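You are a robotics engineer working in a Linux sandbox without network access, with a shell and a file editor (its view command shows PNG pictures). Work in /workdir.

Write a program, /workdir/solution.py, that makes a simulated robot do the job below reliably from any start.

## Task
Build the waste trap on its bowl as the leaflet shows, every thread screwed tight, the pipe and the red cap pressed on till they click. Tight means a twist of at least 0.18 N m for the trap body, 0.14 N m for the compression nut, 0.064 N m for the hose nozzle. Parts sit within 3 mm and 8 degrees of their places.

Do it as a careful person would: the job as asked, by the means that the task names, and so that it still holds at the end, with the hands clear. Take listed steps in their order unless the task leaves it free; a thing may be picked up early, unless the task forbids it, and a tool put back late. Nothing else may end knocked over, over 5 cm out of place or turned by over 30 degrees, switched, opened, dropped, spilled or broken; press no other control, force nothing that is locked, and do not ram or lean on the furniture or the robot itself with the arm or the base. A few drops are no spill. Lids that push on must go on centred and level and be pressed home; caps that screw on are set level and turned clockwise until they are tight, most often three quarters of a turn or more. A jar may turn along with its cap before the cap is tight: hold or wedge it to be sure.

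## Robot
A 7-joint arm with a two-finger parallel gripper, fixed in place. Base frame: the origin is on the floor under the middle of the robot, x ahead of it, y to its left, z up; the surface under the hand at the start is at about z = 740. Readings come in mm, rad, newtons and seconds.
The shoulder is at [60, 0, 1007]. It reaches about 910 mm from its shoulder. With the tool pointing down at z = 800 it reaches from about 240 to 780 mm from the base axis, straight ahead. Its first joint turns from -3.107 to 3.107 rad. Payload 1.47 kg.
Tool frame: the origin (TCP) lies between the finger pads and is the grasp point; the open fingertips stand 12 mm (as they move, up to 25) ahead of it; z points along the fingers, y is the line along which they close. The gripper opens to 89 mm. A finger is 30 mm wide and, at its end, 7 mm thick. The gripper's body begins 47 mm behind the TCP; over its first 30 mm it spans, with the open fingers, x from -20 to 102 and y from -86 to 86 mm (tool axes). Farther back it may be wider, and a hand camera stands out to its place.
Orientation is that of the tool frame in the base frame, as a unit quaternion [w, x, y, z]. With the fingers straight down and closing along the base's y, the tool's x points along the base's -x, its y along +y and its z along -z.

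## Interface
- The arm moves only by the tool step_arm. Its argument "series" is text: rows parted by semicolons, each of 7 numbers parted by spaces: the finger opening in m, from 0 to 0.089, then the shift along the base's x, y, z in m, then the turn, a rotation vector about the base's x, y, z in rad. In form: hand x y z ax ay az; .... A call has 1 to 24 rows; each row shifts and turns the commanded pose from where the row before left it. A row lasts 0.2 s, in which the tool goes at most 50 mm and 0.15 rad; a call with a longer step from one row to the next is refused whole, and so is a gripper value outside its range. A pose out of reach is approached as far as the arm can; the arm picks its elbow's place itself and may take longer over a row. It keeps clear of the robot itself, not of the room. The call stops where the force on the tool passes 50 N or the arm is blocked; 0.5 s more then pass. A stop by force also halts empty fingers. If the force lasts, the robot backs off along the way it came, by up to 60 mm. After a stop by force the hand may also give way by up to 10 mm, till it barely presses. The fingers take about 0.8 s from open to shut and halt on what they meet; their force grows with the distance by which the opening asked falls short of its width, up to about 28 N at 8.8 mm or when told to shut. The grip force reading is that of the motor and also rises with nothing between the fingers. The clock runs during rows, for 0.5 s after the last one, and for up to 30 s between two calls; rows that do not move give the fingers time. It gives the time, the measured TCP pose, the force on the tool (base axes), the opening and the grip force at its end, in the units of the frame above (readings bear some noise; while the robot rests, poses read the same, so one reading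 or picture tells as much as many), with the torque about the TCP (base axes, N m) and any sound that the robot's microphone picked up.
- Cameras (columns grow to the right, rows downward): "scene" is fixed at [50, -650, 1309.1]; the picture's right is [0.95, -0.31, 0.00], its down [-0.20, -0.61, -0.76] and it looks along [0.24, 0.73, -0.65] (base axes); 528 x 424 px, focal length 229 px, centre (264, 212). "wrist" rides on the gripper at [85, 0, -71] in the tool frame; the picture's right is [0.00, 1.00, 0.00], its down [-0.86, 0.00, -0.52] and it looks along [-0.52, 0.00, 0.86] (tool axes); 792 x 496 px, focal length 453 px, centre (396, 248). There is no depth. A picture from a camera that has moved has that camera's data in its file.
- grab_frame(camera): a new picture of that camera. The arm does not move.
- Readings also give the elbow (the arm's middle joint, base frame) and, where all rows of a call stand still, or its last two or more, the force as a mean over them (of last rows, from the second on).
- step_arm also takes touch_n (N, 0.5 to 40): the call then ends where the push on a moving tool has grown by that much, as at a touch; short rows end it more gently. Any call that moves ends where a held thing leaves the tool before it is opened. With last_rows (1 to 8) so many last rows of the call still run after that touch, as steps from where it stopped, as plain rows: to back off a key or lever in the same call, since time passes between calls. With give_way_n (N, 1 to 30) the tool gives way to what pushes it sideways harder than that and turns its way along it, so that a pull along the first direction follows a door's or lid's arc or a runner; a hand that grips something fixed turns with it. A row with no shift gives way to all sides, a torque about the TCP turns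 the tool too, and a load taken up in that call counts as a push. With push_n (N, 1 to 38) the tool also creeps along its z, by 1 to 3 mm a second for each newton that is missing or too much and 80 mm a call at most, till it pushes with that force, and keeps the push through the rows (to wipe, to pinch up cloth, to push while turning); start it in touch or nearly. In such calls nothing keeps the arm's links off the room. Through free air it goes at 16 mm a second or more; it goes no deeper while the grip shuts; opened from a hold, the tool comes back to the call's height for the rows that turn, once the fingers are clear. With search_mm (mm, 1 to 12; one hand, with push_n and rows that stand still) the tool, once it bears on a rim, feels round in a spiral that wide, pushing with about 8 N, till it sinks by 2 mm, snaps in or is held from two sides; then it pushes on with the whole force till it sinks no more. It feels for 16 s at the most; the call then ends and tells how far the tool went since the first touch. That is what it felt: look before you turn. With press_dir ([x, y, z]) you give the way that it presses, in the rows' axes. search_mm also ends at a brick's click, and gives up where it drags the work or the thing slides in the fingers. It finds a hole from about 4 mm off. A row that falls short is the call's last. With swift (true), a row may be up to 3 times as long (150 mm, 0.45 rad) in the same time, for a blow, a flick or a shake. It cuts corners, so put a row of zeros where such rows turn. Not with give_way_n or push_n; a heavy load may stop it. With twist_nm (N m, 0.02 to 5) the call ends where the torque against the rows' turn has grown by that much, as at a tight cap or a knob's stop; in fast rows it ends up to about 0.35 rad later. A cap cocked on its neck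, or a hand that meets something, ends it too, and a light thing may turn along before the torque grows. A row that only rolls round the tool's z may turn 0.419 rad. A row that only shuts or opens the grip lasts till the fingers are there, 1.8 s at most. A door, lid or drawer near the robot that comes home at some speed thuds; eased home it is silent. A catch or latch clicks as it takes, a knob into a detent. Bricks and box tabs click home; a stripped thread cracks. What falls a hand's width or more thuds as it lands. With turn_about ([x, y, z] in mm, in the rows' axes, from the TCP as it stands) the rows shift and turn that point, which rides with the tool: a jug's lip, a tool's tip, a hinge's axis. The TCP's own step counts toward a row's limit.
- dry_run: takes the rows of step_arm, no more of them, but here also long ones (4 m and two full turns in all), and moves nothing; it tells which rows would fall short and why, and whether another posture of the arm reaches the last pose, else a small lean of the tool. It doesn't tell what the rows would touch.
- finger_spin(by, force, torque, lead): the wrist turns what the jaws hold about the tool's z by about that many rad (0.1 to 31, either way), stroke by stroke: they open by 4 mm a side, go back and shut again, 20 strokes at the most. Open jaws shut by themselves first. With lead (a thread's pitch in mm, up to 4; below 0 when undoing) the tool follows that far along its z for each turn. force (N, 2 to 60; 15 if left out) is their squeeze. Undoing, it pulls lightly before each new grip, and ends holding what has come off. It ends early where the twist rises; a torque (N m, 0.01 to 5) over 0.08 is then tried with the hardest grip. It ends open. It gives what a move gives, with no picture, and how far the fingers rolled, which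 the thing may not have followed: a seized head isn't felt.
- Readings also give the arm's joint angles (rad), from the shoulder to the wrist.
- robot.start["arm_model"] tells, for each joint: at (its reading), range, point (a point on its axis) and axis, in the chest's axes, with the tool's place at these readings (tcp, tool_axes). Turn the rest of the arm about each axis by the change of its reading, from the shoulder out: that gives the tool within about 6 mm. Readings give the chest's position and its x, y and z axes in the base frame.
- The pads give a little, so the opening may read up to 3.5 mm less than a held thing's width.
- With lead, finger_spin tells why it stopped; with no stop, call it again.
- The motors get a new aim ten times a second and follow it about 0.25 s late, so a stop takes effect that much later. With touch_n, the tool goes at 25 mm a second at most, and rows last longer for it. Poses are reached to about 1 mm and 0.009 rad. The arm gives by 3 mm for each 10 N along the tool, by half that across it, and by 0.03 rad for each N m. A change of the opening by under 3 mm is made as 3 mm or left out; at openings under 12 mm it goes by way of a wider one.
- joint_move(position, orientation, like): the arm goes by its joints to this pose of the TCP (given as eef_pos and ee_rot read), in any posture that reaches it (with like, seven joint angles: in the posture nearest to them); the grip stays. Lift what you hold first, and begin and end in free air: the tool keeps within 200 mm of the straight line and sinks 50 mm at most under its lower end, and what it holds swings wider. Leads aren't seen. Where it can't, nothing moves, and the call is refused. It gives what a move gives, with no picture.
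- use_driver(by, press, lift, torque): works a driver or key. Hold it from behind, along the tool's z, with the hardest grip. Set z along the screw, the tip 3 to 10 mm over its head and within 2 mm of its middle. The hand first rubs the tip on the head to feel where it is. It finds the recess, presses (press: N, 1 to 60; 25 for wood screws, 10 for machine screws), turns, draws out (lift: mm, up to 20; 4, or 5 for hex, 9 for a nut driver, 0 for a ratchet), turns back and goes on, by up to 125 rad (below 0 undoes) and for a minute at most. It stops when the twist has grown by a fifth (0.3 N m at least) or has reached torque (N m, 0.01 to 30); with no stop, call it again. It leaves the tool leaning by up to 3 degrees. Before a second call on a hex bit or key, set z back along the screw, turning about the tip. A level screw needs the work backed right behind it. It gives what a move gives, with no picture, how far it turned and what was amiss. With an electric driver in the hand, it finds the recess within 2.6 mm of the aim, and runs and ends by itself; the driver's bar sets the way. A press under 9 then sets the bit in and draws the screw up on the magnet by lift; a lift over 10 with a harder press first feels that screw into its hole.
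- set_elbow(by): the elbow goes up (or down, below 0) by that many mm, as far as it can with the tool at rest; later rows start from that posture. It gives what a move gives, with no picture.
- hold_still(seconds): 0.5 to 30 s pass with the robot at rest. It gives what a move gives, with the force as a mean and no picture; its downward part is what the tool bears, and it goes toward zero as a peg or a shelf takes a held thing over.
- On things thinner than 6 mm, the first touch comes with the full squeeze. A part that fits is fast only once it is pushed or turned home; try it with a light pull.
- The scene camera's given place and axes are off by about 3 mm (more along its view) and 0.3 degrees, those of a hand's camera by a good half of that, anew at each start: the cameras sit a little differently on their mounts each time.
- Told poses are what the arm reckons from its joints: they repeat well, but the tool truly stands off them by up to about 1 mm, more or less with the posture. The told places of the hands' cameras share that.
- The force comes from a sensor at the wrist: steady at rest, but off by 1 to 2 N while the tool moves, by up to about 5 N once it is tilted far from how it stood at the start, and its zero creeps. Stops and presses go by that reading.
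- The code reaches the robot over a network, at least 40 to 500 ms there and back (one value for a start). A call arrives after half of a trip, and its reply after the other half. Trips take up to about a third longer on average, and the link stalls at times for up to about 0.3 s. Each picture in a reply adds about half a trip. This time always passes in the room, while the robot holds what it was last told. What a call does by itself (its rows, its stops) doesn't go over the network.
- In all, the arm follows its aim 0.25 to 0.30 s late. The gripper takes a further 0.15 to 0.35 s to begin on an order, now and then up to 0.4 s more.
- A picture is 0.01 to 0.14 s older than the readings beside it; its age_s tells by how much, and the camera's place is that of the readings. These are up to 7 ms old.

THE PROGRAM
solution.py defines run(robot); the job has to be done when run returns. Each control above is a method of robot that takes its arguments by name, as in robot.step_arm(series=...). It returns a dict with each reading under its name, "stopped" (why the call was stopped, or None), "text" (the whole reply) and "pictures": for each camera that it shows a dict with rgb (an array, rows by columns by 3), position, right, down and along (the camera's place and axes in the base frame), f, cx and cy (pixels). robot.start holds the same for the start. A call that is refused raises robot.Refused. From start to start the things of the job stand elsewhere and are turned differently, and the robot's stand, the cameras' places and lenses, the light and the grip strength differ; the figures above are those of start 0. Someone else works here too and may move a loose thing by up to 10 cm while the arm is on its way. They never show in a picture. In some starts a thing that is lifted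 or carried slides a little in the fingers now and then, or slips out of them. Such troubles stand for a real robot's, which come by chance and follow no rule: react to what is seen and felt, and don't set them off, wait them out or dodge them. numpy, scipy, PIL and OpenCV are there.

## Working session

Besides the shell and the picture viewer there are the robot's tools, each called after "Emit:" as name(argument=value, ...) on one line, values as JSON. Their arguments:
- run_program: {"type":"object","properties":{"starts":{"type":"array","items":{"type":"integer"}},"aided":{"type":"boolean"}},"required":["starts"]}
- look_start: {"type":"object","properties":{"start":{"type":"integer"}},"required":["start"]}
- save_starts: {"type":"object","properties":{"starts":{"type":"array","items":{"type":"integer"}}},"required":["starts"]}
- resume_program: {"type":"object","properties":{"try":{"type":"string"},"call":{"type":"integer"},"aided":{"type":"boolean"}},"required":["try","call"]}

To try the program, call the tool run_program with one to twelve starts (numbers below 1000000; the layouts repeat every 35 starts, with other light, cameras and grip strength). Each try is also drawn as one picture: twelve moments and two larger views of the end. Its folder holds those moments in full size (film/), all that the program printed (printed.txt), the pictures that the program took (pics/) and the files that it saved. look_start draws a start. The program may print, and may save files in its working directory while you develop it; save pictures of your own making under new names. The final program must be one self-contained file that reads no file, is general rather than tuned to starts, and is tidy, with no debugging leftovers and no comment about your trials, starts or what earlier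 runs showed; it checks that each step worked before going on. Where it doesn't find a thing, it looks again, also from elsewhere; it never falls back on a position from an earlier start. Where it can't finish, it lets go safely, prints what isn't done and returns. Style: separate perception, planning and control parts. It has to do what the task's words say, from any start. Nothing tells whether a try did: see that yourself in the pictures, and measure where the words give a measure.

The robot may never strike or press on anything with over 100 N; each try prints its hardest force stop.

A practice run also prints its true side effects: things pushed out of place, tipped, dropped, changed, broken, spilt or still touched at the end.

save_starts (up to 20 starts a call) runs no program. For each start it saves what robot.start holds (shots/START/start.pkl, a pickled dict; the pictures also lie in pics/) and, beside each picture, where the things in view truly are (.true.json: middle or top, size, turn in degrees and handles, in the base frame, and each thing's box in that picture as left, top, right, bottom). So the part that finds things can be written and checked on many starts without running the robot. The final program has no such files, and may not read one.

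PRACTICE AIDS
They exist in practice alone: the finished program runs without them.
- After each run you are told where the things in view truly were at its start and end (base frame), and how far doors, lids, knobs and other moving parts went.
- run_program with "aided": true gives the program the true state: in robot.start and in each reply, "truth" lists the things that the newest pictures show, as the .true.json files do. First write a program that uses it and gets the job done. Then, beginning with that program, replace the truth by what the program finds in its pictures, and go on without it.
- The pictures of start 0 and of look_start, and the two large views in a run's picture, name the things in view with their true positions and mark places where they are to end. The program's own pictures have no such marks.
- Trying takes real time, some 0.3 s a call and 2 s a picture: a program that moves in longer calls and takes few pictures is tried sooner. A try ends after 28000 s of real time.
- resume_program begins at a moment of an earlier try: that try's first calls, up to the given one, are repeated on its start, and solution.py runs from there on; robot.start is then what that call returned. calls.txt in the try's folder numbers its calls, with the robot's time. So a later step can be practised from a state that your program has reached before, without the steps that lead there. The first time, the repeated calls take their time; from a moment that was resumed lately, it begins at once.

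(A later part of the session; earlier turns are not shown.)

```bash
cd /workdir; wc -l dev/src/*; cat dev/src/00_head.py dev/src/10_shapes.py
```

```text
  135 dev/src/00_head.py
  213 dev/src/10_shapes.py
   66 dev/src/15_kit.py
  209 dev/src/20_vision.py
  105 dev/src/24_layout.py
  209 dev/src/26_parts.py
  106 dev/src/28_world.py
   75 dev/src/30_chain.py
  326 dev/src/40_plan.py
 1444 total
"""Builds the waste trap on its bowl as the leaflet shows.

Sections: geometry, the kit's shapes, perception, planning, control, and the job itself.
Lengths are in mm and angles in rad; poses are in the base frame unless said otherwise.
"""
import copy
import enum
import functools
import itertools
from dataclasses import dataclass

import cv2
import numpy as np
from scipy import ndimage
from scipy.linalg import block_diag
from scipy.spatial.transform import Rotation


# ======================================================================================
# Geometry
# ======================================================================================

X, Y, UP = np.eye(3)
DOWN = np.diag([-1.0, 1.0, -1.0])       # the tool's axes when it points straight down
deg = np.radians


def unit(v):
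    v = np.asarray(v, float)
    return v / np.maximum(np.linalg.norm(v, axis=-1, keepdims=True), 1e-12)


def turn(vector):
    """Rotation matrices of rotation vectors."""
    return Rotation.from_rotvec(vector).as_matrix()


def turn_vector(matrix):
    return Rotation.from_matrix(matrix).as_rotvec()


def yawed(angle):
    return turn(np.multiply.outer(angle, UP))


def pitched(angle):
    return turn(np.multiply.outer(angle, Y))


def heading(angle):
    angle = np.asarray(angle, float)
    return np.stack([np.cos(angle), np.sin(angle), np.zeros_like(angle)], -1)


def bearing(v):
    v = np.asarray(v)
    return np.arctan2(v[..., 1], v[..., 0])


def wrap(angle):
    return (angle + np.pi) % (2 * np.pi) - np.pi


def angle_between(a, b):
    return np.arccos(np.clip(np.sum(unit(a) * unit(b), -1), -1, 1))


def swing(a, b):
    """The shortest rotation that takes direction a to direction b."""
    axis = np.cross(a, b)
    if np.linalg.norm(axis) < 1e-9:
        axis = np.cross(a, X if abs(a[0]) < 0.9 else Y)
    return turn(unit(axis) * angle_between(a, b))


def flat_distance(a, b):
    return np.linalg.norm((np.asarray(a) - b)[..., :2], axis=-1)


class Pose:
    """A rigid placement, or a batch of them: position p and rotation matrix R."""

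    def __init__(self, p=(0, 0, 0), R=None):
        self.p = np.array(p, float)
        self.R = np.eye(3) if R is None else np.array(R, float)

    def __matmul__(self, other):
        return Pose(self.p + np.einsum('...ij,...j->...i', self.R, other.p), self.R @ other.R)

    def __getitem__(self, index):
        return Pose(self.p[index], self.R[index])

    def __len__(self):
        return len(self.p)

    @staticmethod
    def stack(poses):
        return Pose([q.p for q in poses], [q.R for q in poses])

    def inverse(self):
        back = np.swapaxes(self.R, -1, -2)
        return Pose(-np.einsum('...ij,...j->...i', back, self.p), back)

    def apply(self, points):
        """Own coordinates to outer ones; a batch gives one set of points for each pose."""
        points = np.asarray(points, float)
        if self.p.ndim == 1:
            return points @ self.R.T + self.p
        return points @ np.swapaxes(self.R, -1, -2) + self.p[:, None]

    def local(self, points):
        return (points - self.p) @ self.R

    def shifted(self, by):
        p = self.p + by
        return Pose(p, np.broadcast_to(self.R, p.shape + (3,)))

    def turned(self, rotation, about):
        return Pose(about + rotation @ (self.p - about), rotation @ self.R)

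    def backed(self, by):
        """Drawn back along its own z."""
        return self.shifted(-by * self.axis)

    @property
    def axis(self):
        return self.R[..., 2]

    @property
    def tilt(self):
        return angle_between(self.axis, UP)

    @property
    def yaw(self):
        return bearing(self.R[..., 0])


# ======================================================================================
# Shapes: what the things on the table look like
# ======================================================================================

def box_distance(*overhangs):
    """Signed distance from a box, given how far the points stand out along each of its axes."""
    return np.sqrt(sum(np.maximum(d, 0) ** 2 for d in overhangs)) + np.minimum(np.max(overhangs, 0), 0)


class Lathe:
    """A body of revolution about its frame's z.

    The profile is a closed list of (radius, height) that runs outward along the bottom,
    up the outside and back down the bore.
    """

    def __init__(self, profile, frame=None):
        self.frame = frame or Pose()
        self.a = np.array(profile, float)
        self.b = np.roll(self.a, -1, 0)
        along = unit(self.b - self.a)
        self.normal = np.column_stack([along[:, 1], -along[:, 0]])
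        outer = self.normal[:, 0] > 0.3
        self.drums = np.column_stack([np.maximum(self.a, self.b)[:, 0], self.a[:, 1], self.b[:, 1]])[outer]

    def cloud(self, spacing):
        """Points all over the surface."""
        rings = []
        for a, b in zip(self.a, self.b):
            for r, z in np.linspace(a, b, int(np.linalg.norm(b - a) / spacing) + 1, endpoint=False):
                rings.append(r * heading(np.linspace(0, 2 * np.pi, int(2 * np.pi * r / spacing) + 1, endpoint=False)) + z * UP)
        return self.frame.apply(np.concatenate(rings))

    def distance(self, points):
        """Signed distance from the body with its bore filled in."""
        local = self.frame.local(points)
        r, z = np.hypot(local[..., 0], local[..., 1]), local[..., 2]
        return np.min([box_distance(r - radius, np.maximum(low - z, z - high)) for radius, low, high in self.drums], 0)

    def edges(self, eye, spacing):
        """Rims and flanks that face the eye: points, tangents and outward normals."""
        eye = self.frame.local(eye)
        found = []
        for (r, z), after, before in zip(self.a, self.normal, np.roll(self.normal, 1, 0)):
            if r < 0.5:
                continue
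            out = heading(np.linspace(0, 2 * np.pi, max(12, int(2 * np.pi * r / spacing)), endpoint=False))
            points = r * out + z * UP
            n1, n2 = before[0] * out + before[1] * UP, after[0] * out + after[1] * UP
            seen1, seen2 = (np.sum(n * (eye - points), 1) > 0 for n in (n1, n2))
            convex = before[0] * after[1] - before[1] * after[0] > 0
            keep = ((seen1 ^ seen2) & convex) | (seen1 & seen2 & (before @ after < 0.8))
            found.append((points[keep], np.cross(UP, out)[keep], unit(n1 + n2)[keep]))
        for a, b, (nr, nz) in zip(self.a, self.b, self.normal):
            count = int(np.linalg.norm(b - a) / spacing)
            cosine = (a[0] - nz * (eye[2] - a[1]) / max(nr, 1e-6)) / max(np.hypot(*eye[:2]), 1e-6)
            if nr < 0.3 or count == 0 or abs(cosine) >= 1:
                continue
            rz = a + (b - a) * ((np.arange(count) + 0.5) / count)[:, None]
            for side in (-1, 1):
                out = heading(bearing(eye) + side * np.arccos(cosine))
                tangent, normal = nr * UP - nz * out, nr * out + nz * UP
                found.append((rz[:, :1] * out + rz[:, 1:] * UP, np.tile(tangent, (count, 1)), np.tile(normal, (count, 1))))
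        points, tangents, normals = (np.concatenate(column) for column in zip(*found))
        return self.frame.apply(points), tangents @ self.frame.R.T, normals @ self.frame.R.T

    def hits(self, starts, ends):
        """Whether each line from a start to an end meets the surface."""
        o = self.frame.local(starts)[:, None]
        d = self.frame.local(ends).reshape(-1, 1, 3) - o
        (nr, nz), (ra, za), span = self.normal.T, self.a.T, self.b - self.a
        level = nr * ra + nz * (za - o[..., 2])
        a = nr ** 2 * np.sum(d[..., :2] ** 2, -1) - (nz * d[..., 2]) ** 2
        b = nr ** 2 * np.sum(o[..., :2] * d[..., :2], -1) + level * nz * d[..., 2]
        c = nr ** 2 * np.sum(o[..., :2] ** 2, -1) - level ** 2
        root = b * b - a * c
        real = (root >= 0) | (np.abs(nr) < 1e-6)
        root, a = np.sqrt(np.maximum(root, 0)), np.where(np.abs(a) < 1e-9, 1e-9, a)
        met = np.zeros(len(o), bool)
        for t in ((-b - root) / a, (-b + root) / a):
            spot = o + t[..., None] * d
            dr, dz = np.hypot(spot[..., 0], spot[..., 1]) - ra, spot[..., 2] - za
            share = (dr * span[:, 0] + dz * span[:, 1]) / np.sum(span ** 2, 1)
            met |= np.any(real & (t > 0) & (t < 1) & (share >= 0) & (share <= 1) & (np.abs(dr * nr + dz * nz) < 0.02), 1)
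        return met


class Block:
    """A box that spans the given ranges of its frame's x, y and z."""

    def __init__(self, xs, ys, zs, frame=None):
        spans = np.array([xs, ys, zs], float)
        self.frame = (frame or Pose()) @ Pose(spans.mean(1))
        self.half = np.abs(spans[:, 1] - spans[:, 0]) / 2

    def cloud(self, spacing):
        ticks = [np.linspace(-h, h, int(np.ceil(2 * h / spacing)) + 1) for h in self.half]
        grid = np.stack(np.meshgrid(*ticks), -1).reshape(-1, 3)
        return self.frame.apply(grid[np.any(np.abs(grid) > self.half - 1e-6, 1)])

    def distance(self, points):
        return box_distance(*np.moveaxis(np.abs(self.frame.local(points)) - self.half, -1, 0))

    def edges(self, eye, spacing):
        eye, axes, found = self.frame.local(eye), np.eye(3), []
        for k, s1, s2 in itertools.product(range(3), (-1, 1), (-1, 1)):
            n1, n2 = s1 * axes[k - 1], s2 * axes[k - 2]
            middle = (n1 + n2) * self.half
            if max(n1 @ (eye - middle), n2 @ (eye - middle)) > 0:
                count = int(2 * self.half[k] / spacing)
                points = middle + np.outer((np.arange(count) + 0.5) / max(count, 1) * 2 - 1, axes[k] * self.half)
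                found.append((points, np.tile(axes[k], (count, 1)), np.tile(unit(n1 + n2), (count, 1))))
        points, tangents, normals = (np.concatenate(column) for column in zip(*found))
        return self.frame.apply(points), tangents @ self.frame.R.T, normals @ self.frame.R.T

    def hits(self, starts, ends):
        o = self.frame.local(starts)
        d = self.frame.local(ends) - o
        d = np.where(np.abs(d) < 1e-9, 1e-9, d)
        near, far = (-np.sign(d) * self.half - o) / d, (np.sign(d) * self.half - o) / d
        return np.maximum(near.max(1), 0) < np.minimum(far.min(1), 1)


class Shape:
    """A thing made of lathes and blocks, with its origin in the middle of its foot and z up its axis."""

    def __init__(self, *pieces):
        self.pieces = pieces
        points = np.concatenate([piece.cloud(8) for piece in pieces])
        self.middle = (points.min(0) + points.max(0)) / 2
        self.radius = np.linalg.norm(points - self.middle, axis=1).max()
        self.height = points[:, 2].max()
        self.clouds = {}

    def cloud(self, spacing):
        if spacing not in self.clouds:
            self.clouds[spacing] = np.concatenate([piece.cloud(spacing) for piece in self.pieces])
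        return self.clouds[spacing]

    def distance(self, points):
        return np.min([piece.distance(points) for piece in self.pieces], 0)

    def hides(self, points, eye):
        return np.any([piece.hits(points, eye) for piece in self.pieces], 0)

    def edges(self, eye, spacing):
        """Points, tangents and outward normals of the edges that show from the eye."""
        columns = zip(*(piece.edges(eye, spacing) for piece in self.pieces))
        points, tangents, normals = (np.concatenate(column) for column in columns)
        seen = ~self.hides(points + 0.15 * normals, eye)
        return points[seen], tangents[seen], normals[seen]

    def outline(self, eye, spacing):
        """Points of the edges behind which the background shows."""
        points, _, normals = self.edges(eye, spacing)
        beside = points + 0.3 * normals
        return points[~self.hides(beside, 2 * beside - eye)]


def joined(*things):
    """One shape from pairs of shape and pose."""
    pieces = []
    for shape, pose in things:
        for piece in map(copy.copy, shape.pieces):
            piece.frame = pose @ piece.frame
            pieces.append(piece)
    return Shape(*pieces)


def sideways(height):
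    """The frame of a lathe whose axis runs along x at this height."""
    return Pose([0, 0, height], pitched(deg(90)))


def peg(x, y, *steps):
    """A peg on a parts board, from its steps' radii and top heights."""
    profile, floor = [(0, SLAB)], SLAB
    for radius, top in steps:
        profile += [(radius, floor), (radius, top)]
        floor = top
    return Lathe(profile + [(0, floor)], Pose([x, y, 0]))


TABLE = 740.0       # height of the table top
SLAB = 12.0         # thickness of the boards and of the stand's plate

BOWL = Shape(Lathe([(0, 12), (28.9, 12), (28.9, 27.9), (37.9, 27.9), (37.9, 28), (28.9, 28), (28.9, 46), (23.8, 46),
                    (23.8, 60.2), (23, 61), (20.8, 61), (20.8, 19.6), (0, 19.6)]))
SEALING_RING = Shape(Lathe([(25.3, 0), (28, 0), (28.9, 0.9), (28.9, 3.1), (28, 4), (25.3, 4), (24.4, 3.1), (24.4, 0.9)]))
BODY = Shape(Lathe([(24.7, 0), (29.9, 0), (29.9, 14), (26.9, 14), (26.9, 52.5), (24.8, 54), (24.8, 70), (23.2, 70),
                    (23.2, 66.2), (20.1, 66.2), (20.1, 14), (24.7, 14)]),
             Lathe([(15, 24), (18.9, 24), (18.9, 41.8), (21.9, 41.8), (21.9, 56), (16.7, 56), (16.7, 45), (15, 45)],
                   sideways(33)))
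BLUE_WASHER = Shape(Lathe([(20, 0), (22.4, 0), (22.7, 6.5), (22.2, 7), (20.5, 7), (20, 6.5)]))
NUT = Shape(Lathe([(25.6, 0), (28.3, 0), (28.3, 16.5), (27, 18), (21.5, 18), (20.6, 17), (20.6, 15), (25.6, 15)]))
PIPE = Shape(Lathe([(17, 0), (19, 0), (19.9, 1), (19.9, 76), (27.3, 76), (27.3, 90), (23.5, 90), (23.5, 80), (17, 80)]),
             Lathe([(0, 18), (9.5, 18), (9.5, 60), (0, 60)], sideways(52)),
             Lathe([(0, 42.5), (10.9, 45), (10.9, 70.5), (9.5, 72), (7.3, 72), (7.3, 55), (0, 55)], Pose([66, 0, 0])))
NOZZLE = Shape(Lathe([(11.3, 0), (14.3, 0), (14.3, 13), (13.2, 14), (10.4, 14), (10.4, 23.8), (9, 24.2), (9, 33.1),
                      (8.2, 34), (6.4, 34), (6.4, 12), (11.3, 12)]))
CAP = Shape(Lathe([(8.7, 0), (11.8, 0), (11.8, 11.8), (7, 12.6), (0, 13), (0, 10), (8.7, 10)]))
FLAT_WASHER = Shape(Lathe([(18.3, 0), (22.9, 0), (22.9, 4), (18.3, 4)]))

PLATE = Shape(Block((-70, 70), (-70, 70), (0, SLAB)))
LUG = Shape(Block((37, 51.3), (-7, 7), (14, 28)))
STAND = Shape(*BOWL.pieces, *PLATE.pieces, *LUG.pieces)
BOARD = Shape(Block((-115, 115), (-140, 140), (0, SLAB)))
TRAP_PEGS = Shape(peg(50, -70, (28.5, 26), (23.5, 28)), peg(-50, -70, (22.5, 26), (19, 28)))
INLET_PEGS = Shape(peg(60, -70, (22.5, 26), (17.3, 28)), peg(33, 64, (16, 38)))
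LEAF = Shape(Block((-210, 210), (0, 3), (0, 282), Pose([0, -96.5, 0], turn(deg(-20) * X))))
LEAFLET = Shape(*LEAF.pieces, Block((-210, 210), (-3, 0), (0, 282), Pose([0, 96.5, 0], turn(deg(20) * X))))
```

```bash
cd /workdir; cat dev/src/15_kit.py dev/src/28_world.py dev/src/30_chain.py
```

```text
def fingertip(opening):
    """How far the fingertips stand ahead of the TCP."""
    return np.sqrt(55 ** 2 - (opening / 2 - 9.2) ** 2) - 29.8


@functools.lru_cache(maxsize=None)
def fingers(opening):
    """Both fingers in the tool frame: pads, the ribs behind them, and knuckles."""
    tip, pieces = fingertip(opening), []
    for side in (-1, 1):
        for half_width, ys, zs in ((15, (0, 7), (-36, 0)), (9, (7, 14), (-45, -10)), (13, (3, 29), (-62, -33))):
            pieces.append(Block((-half_width, half_width), side * (opening / 2 + np.array(ys)), tip + np.array(zs)))
    return Shape(*pieces)


CAMERA = Pose([85, 0, -71], pitched(deg(-31.11)) @ yawed(deg(90)))      # in the tool frame, as designed
PALM = Shape(Block((-20, 20), (-86, 86), (-95, -47)), Block((-38, 38), (-52, 52), (-165, -77)),
             Block((-47, 47), (-14, 14), (-28, 2), CAMERA), Block((20, 95), (-25, 25), (-135, -85)),
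             Lathe([(0, -280), (48, -280), (48, -165), (0, -165)]))


# ======================================================================================
# The kit
# ======================================================================================

class Paint(enum.IntEnum):
    CLOTH, WOOD, GREY, GREEN, BLUE, RED, BROWN, BLACK = range(8)


@dataclass(eq=False)
class Part:
    name: str
    shape: Shape
    paint: Paint
    seat: Pose                  # its place in the finished trap, in the stand's frame
    mouth: float                # how far over its seat it first meets the trap
    keyed: bool = False         # it has a side branch, so its turn about its axis matters
    grip: tuple = None          # a rigid part: radius of the band to hold it by, and the fingertips' height on it
    wall: tuple = None          # a ring: inner and outer radius
    thread: float = 0.0         # how far it sinks while it is screwed on
    twist: float = 0.0          # the twist to tighten it with (N m), with a margin over what is asked
    thumb: float = 0.0          # the opening at which the fingertips can press it down
    lean: float = 0.0           # a ring: how far the hand leans to get under its wall while it is on its peg

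    @property
    def ring(self):
        return self.wall is not None


BRANCH = 66.0       # from the pipe's axis to its spigot's
TURNS = 3           # of each thread
PEG = 26.0          # height of the rings on their pegs
BOSS = 2.0          # how far a peg stands up inside its ring

SEAL = Part('sealing ring', SEALING_RING, Paint.BLACK, Pose([0, 0, 46]), 15, wall=(24.4, 28.9), thumb=50, lean=deg(22))
TRAP = Part('trap body', BODY, Paint.GREY, Pose([0, 0, 50], yawed(deg(90))), 11, keyed=True, grip=(24.8, 56),
            thread=9, twist=0.3)
WASHER = Part('compression washer', BLUE_WASHER, Paint.BLUE, Pose([0, 0, 116.2]), 3.8, wall=(20, 22.7), thumb=36)
LOCKNUT = Part('compression nut', NUT, Paint.GREY, Pose([0, 0, 109]), 11, grip=(28.3, 3), thread=9, twist=0.23)
INLET = Part('inlet pipe', PIPE, Paint.GREY, Pose([0, 0, 90], yawed(deg(180))), 37, keyed=True, grip=(27.3, 77), thumb=42)
SPOUT = Part('hose nozzle', NOZZLE, Paint.GREY, Pose([-BRANCH, 0, 151]), 11, grip=(14.3, 3), thread=7, twist=0.12)
PLUG = Part('red cap', CAP, Paint.RED, Pose([-BRANCH, 0, 176]), 9, grip=(11.8, 2))
GASKET = Part('flat washer', FLAT_WASHER, Paint.BROWN, Pose([0, 0, 170]), 10, wall=(18.3, 22.9), thumb=19)
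PARTS = (SEAL, TRAP, WASHER, LOCKNUT, INLET, SPOUT, PLUG, GASKET)       # in the leaflet's order


class World:
    """What is known to be on the table."""

    def __init__(self):
        self.lens = Lens()
        self.outline = None     # corners of the table top
        self.boards = []        # pairs of shape and pose: the boards and their pegs
        self.leaflet = []       # likewise
        self.stand = None
        self.built = {}         # parts on the trap, with their poses in the stand's frame
        self.loose = {}         # other parts, with their poses

    def tower(self):
        return [(BOWL, self.stand), (LUG, self.stand)] + [(part.shape, self.stand @ pose) for part, pose in self.built.items()]

    def slabs(self):
        """The flat things on which parts may stand."""
        return [thing for thing in self.boards if thing[0] is BOARD] + [(PLATE, self.stand)]

    def covers(self, but=None):
        """The things that may hide a part, or be taken for one."""
        return self.leaflet + self.tower() + [(part.shape, pose) for part, pose in self.loose.items() if part is not but]

    def obstacles(self, but=None):
        return self.covers(but) + [thing for thing in self.boards if thing[0] is not BOARD]

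    def top(self):
        """The height of the tallest thing but the leaflet."""
        return max(pose.apply(shape.cloud(8))[:, 2].max() for shape, pose in self.covers()[len(self.leaflet):])

    def host(self):
        """The upper end of the trap so far as one shape, and the pose of its frame in the stand's."""
        rigid = [part for part in self.built if not part.ring]
        if not rigid:
            return STAND, Pose()
        base = [part for part in rigid if part.keyed][-1]
        frame = self.built[base]
        return joined(*((part.shape, frame.inverse() @ self.built[part]) for part in rigid[rigid.index(base):])), frame

    def seat(self, part):
        """Where a part belongs. The nozzle and the cap go by the pipe as it truly stands."""
        if INLET in self.built and part is not INLET:
            return self.stand @ self.built[INLET] @ INLET.seat.inverse() @ part.seat
        return self.stand @ part.seat

    def branches(self):
        return [pose.apply(piece.cloud(8)) for part, pose in self.built.items() for piece in part.shape.pieces[1:]]

    def read_layout(self, pictures, opening):
        """Finds the table, the boards, the stand and the leaflet in a survey, and sets the camera right by them."""
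        self.lens.balance(pictures)
        centre = np.mean([picture.camera.p for picture in pictures], 0)
        raised, ground = (Ground(pictures, height, centre, 900) for height in (TABLE + SLAB, TABLE))
        boards, stand = find_boards(pictures, raised), find_stand(pictures, raised, self.branches())
        if stand is None:
            return False
        self.boards, self.stand = boards, stand
        *slabs, (_, self.stand) = calibrate(self.lens, pictures, self.slabs(), opening)
        self.boards = [(shape, Pose([*slabs[k // 2][1].p[:2], TABLE], pose.R)) for k, (shape, pose) in enumerate(boards)]
        self.stand.p[2] = TABLE
        self.outline = find_table(ground, self.slabs())
        leaflet = find_leaflet(pictures, ground, self.outline)
        self.leaflet = self.leaflet if leaflet is None else [(LEAFLET, leaflet)]
        return True

    def read_parts(self, pictures, parts):
        """Finds loose parts afresh, the large ones first so that no small one is seen in them."""
        for part in parts:
            self.loose.pop(part, None)
        for part in sorted(parts, key=lambda part: (part.ring, -part.shape.radius)):
            sighting = search(part, pictures, self.covers(), self.outline)
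            if sighting:
                self.loose[part] = sighting.pose

    def read_stand(self, pictures):
        """Finds the stand anew in pictures taken round its last place."""
        stand = find_stand(pictures, Ground(pictures, TABLE + SLAB, self.stand.p, 300), self.branches())
        if stand is None:
            return False
        shape = joined((STAND, Pose()), *((part.shape, pose) for part, pose in self.built.items() if not part.ring))
        stand, sharpness = refine(shape, stand, pictures, doubt((3, 3, 1), (1e-4, 1e-4, 0.03)), (6, 4, 3, 2, 1.5))
        if sharpness > 0.25:
            self.stand = stand
        return sharpness > 0.25

    def stand_has_moved(self, pictures):
        """Whether the pictures show table where the stand's plate should be."""
        points, bare = self.stand.apply(Block((-64, 64), (-64, 64), (SLAB, SLAB + 0.1)).cloud(8)), []
        for picture in pictures:
            pixels = picture.project(points)
            u, v = np.round(pixels[picture.shows(pixels)]).astype(int).T
            bare.extend(picture.paints[v, u] == Paint.CLOTH)
        return np.sum(bare) > 8 + 0.02 * len(bare)

    def moved_parts(self, pictures, but):
        """The loose parts that the pictures should show in their places, but don't."""
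        moved = []
        for part, pose in self.loose.items():
            if part is not but:
                verdicts = [Evidence(picture, part, self.covers(part), self.outline).agreement(pose) for picture in pictures]
                agreements = [agreement for agreement, judged in verdicts if judged > 0.5]
                if agreements and max(agreements) < 0.3:
                    moved.append(part)
        return moved


# ======================================================================================
# Planning
# ======================================================================================

class Chain:
    """The arm's kinematics, for many postures at once."""

    JOINT_MARGIN = 0.07
    EASE = np.array([0, 0, 1.0, 0, 0.5, 0, 0])      # joints that are best kept near zero

    def __init__(self, start):
        model = start['arm_model']
        chest = Pose(start['chest position'], np.array(start['chest axes']).T)
        self.at = np.array(model['at'])
        self.low, self.high = np.array(model['range']).T
        self.points = chest.apply(model['point'])
        self.axes = unit(np.array(model['axis']) @ chest.R.T)
        tool_axes = Rotation.from_matrix(np.array(model['tool_axes']).T).as_matrix()
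        self.tool = chest @ Pose(model['tcp'], tool_axes)
        self.shoulder = self.points[1]

    def forward(self, q):
        """The tool's poses, and a point and the direction of each joint's axis."""
        q = np.atleast_2d(q)
        R, t = np.tile(np.eye(3), (len(q), 1, 1)), np.zeros((len(q), 3))
        points, axes = np.empty((len(q), 7, 3)), np.empty((len(q), 7, 3))
        for i, (point, axis) in enumerate(zip(self.points, self.axes)):
            points[:, i], axes[:, i] = R @ point + t, R @ axis
            cross = np.cross(np.eye(3), axis)
            angle = (q[:, i] - self.at[i])[:, None, None]
            R = R @ (np.eye(3) + np.sin(angle) * cross + (1 - np.cos(angle)) * (cross @ cross))
            t = points[:, i] - R @ point
        return Pose(t, R) @ self.tool, points, axes

    def seed(self, goals):
        """Elbow-up postures that face the goals, with the last joint rolled to suit."""
        q = np.tile([0, 0.4, 0, 1.7, 0, 1.0, 0], (len(goals), 1))
        q[:, 0] = bearing(goals.p - 200 * goals.axis - self.shoulder)
        have = self.forward(q)[0].R
        relative = np.swapaxes(have, 1, 2) @ goals.R
        q[:, 6] = np.arctan2(relative[:, 1, 0] - relative[:, 0, 1], relative[:, 0, 0] + relative[:, 1, 1])
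        return q

    def solve(self, goals, q=None, rounds=30):
        """Postures for a batch of tool poses, and which of them are truly reached.

        Without q the easiest posture is sought; with q, the one that follows on from it.
        """
        free = q is None
        q = self.seed(goals) if free else np.array(np.broadcast_to(q, (len(goals), 7)))
        for k in range(rounds + 1):
            tool, points, axes = self.forward(q)
            miss = np.hstack([(goals.p - tool.p) / 300, turn_vector(goals.R @ np.swapaxes(tool.R, 1, 2))])
            if k == rounds:
                break
            J = np.concatenate([np.cross(axes, tool.p[:, None] - points) / 300, axes], 2).swapaxes(1, 2)
            ease = -0.3 * self.EASE * q if free and k < rounds - 6 else np.zeros_like(q)
            wanted = miss - np.einsum('nij,nj->ni', J, ease)
            gram = J @ J.swapaxes(1, 2) + 0.002 * np.eye(6)
            step = ease + np.einsum('nij,ni->nj', J, np.linalg.solve(gram, wanted[..., None])[..., 0])
            q = q + step * np.minimum(1, 0.4 / np.maximum(np.abs(step).max(1, keepdims=True), 1e-9))
            q[:, :6] = np.clip(q[:, :6], self.low[:6], self.high[:6])
        if free:
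            q[:, 6] = wrap(q[:, 6])
        inside = np.all((q > self.low + self.JOINT_MARGIN) & (q < self.high - self.JOINT_MARGIN), 1)
        return q, inside & (np.abs(miss).max(1) < 0.002) & (self.stretch(points) < 0.99)

    @staticmethod
    def stretch(points):
        """How far the wrist is from the shoulder, as a share of the most."""
        upper = np.linalg.norm(points[:, 3] - points[:, 1], axis=1)
        fore = np.linalg.norm(points[:, 4] - points[:, 3], axis=1)
        return np.linalg.norm(points[:, 4] - points[:, 1], axis=1) / (upper + fore)
```

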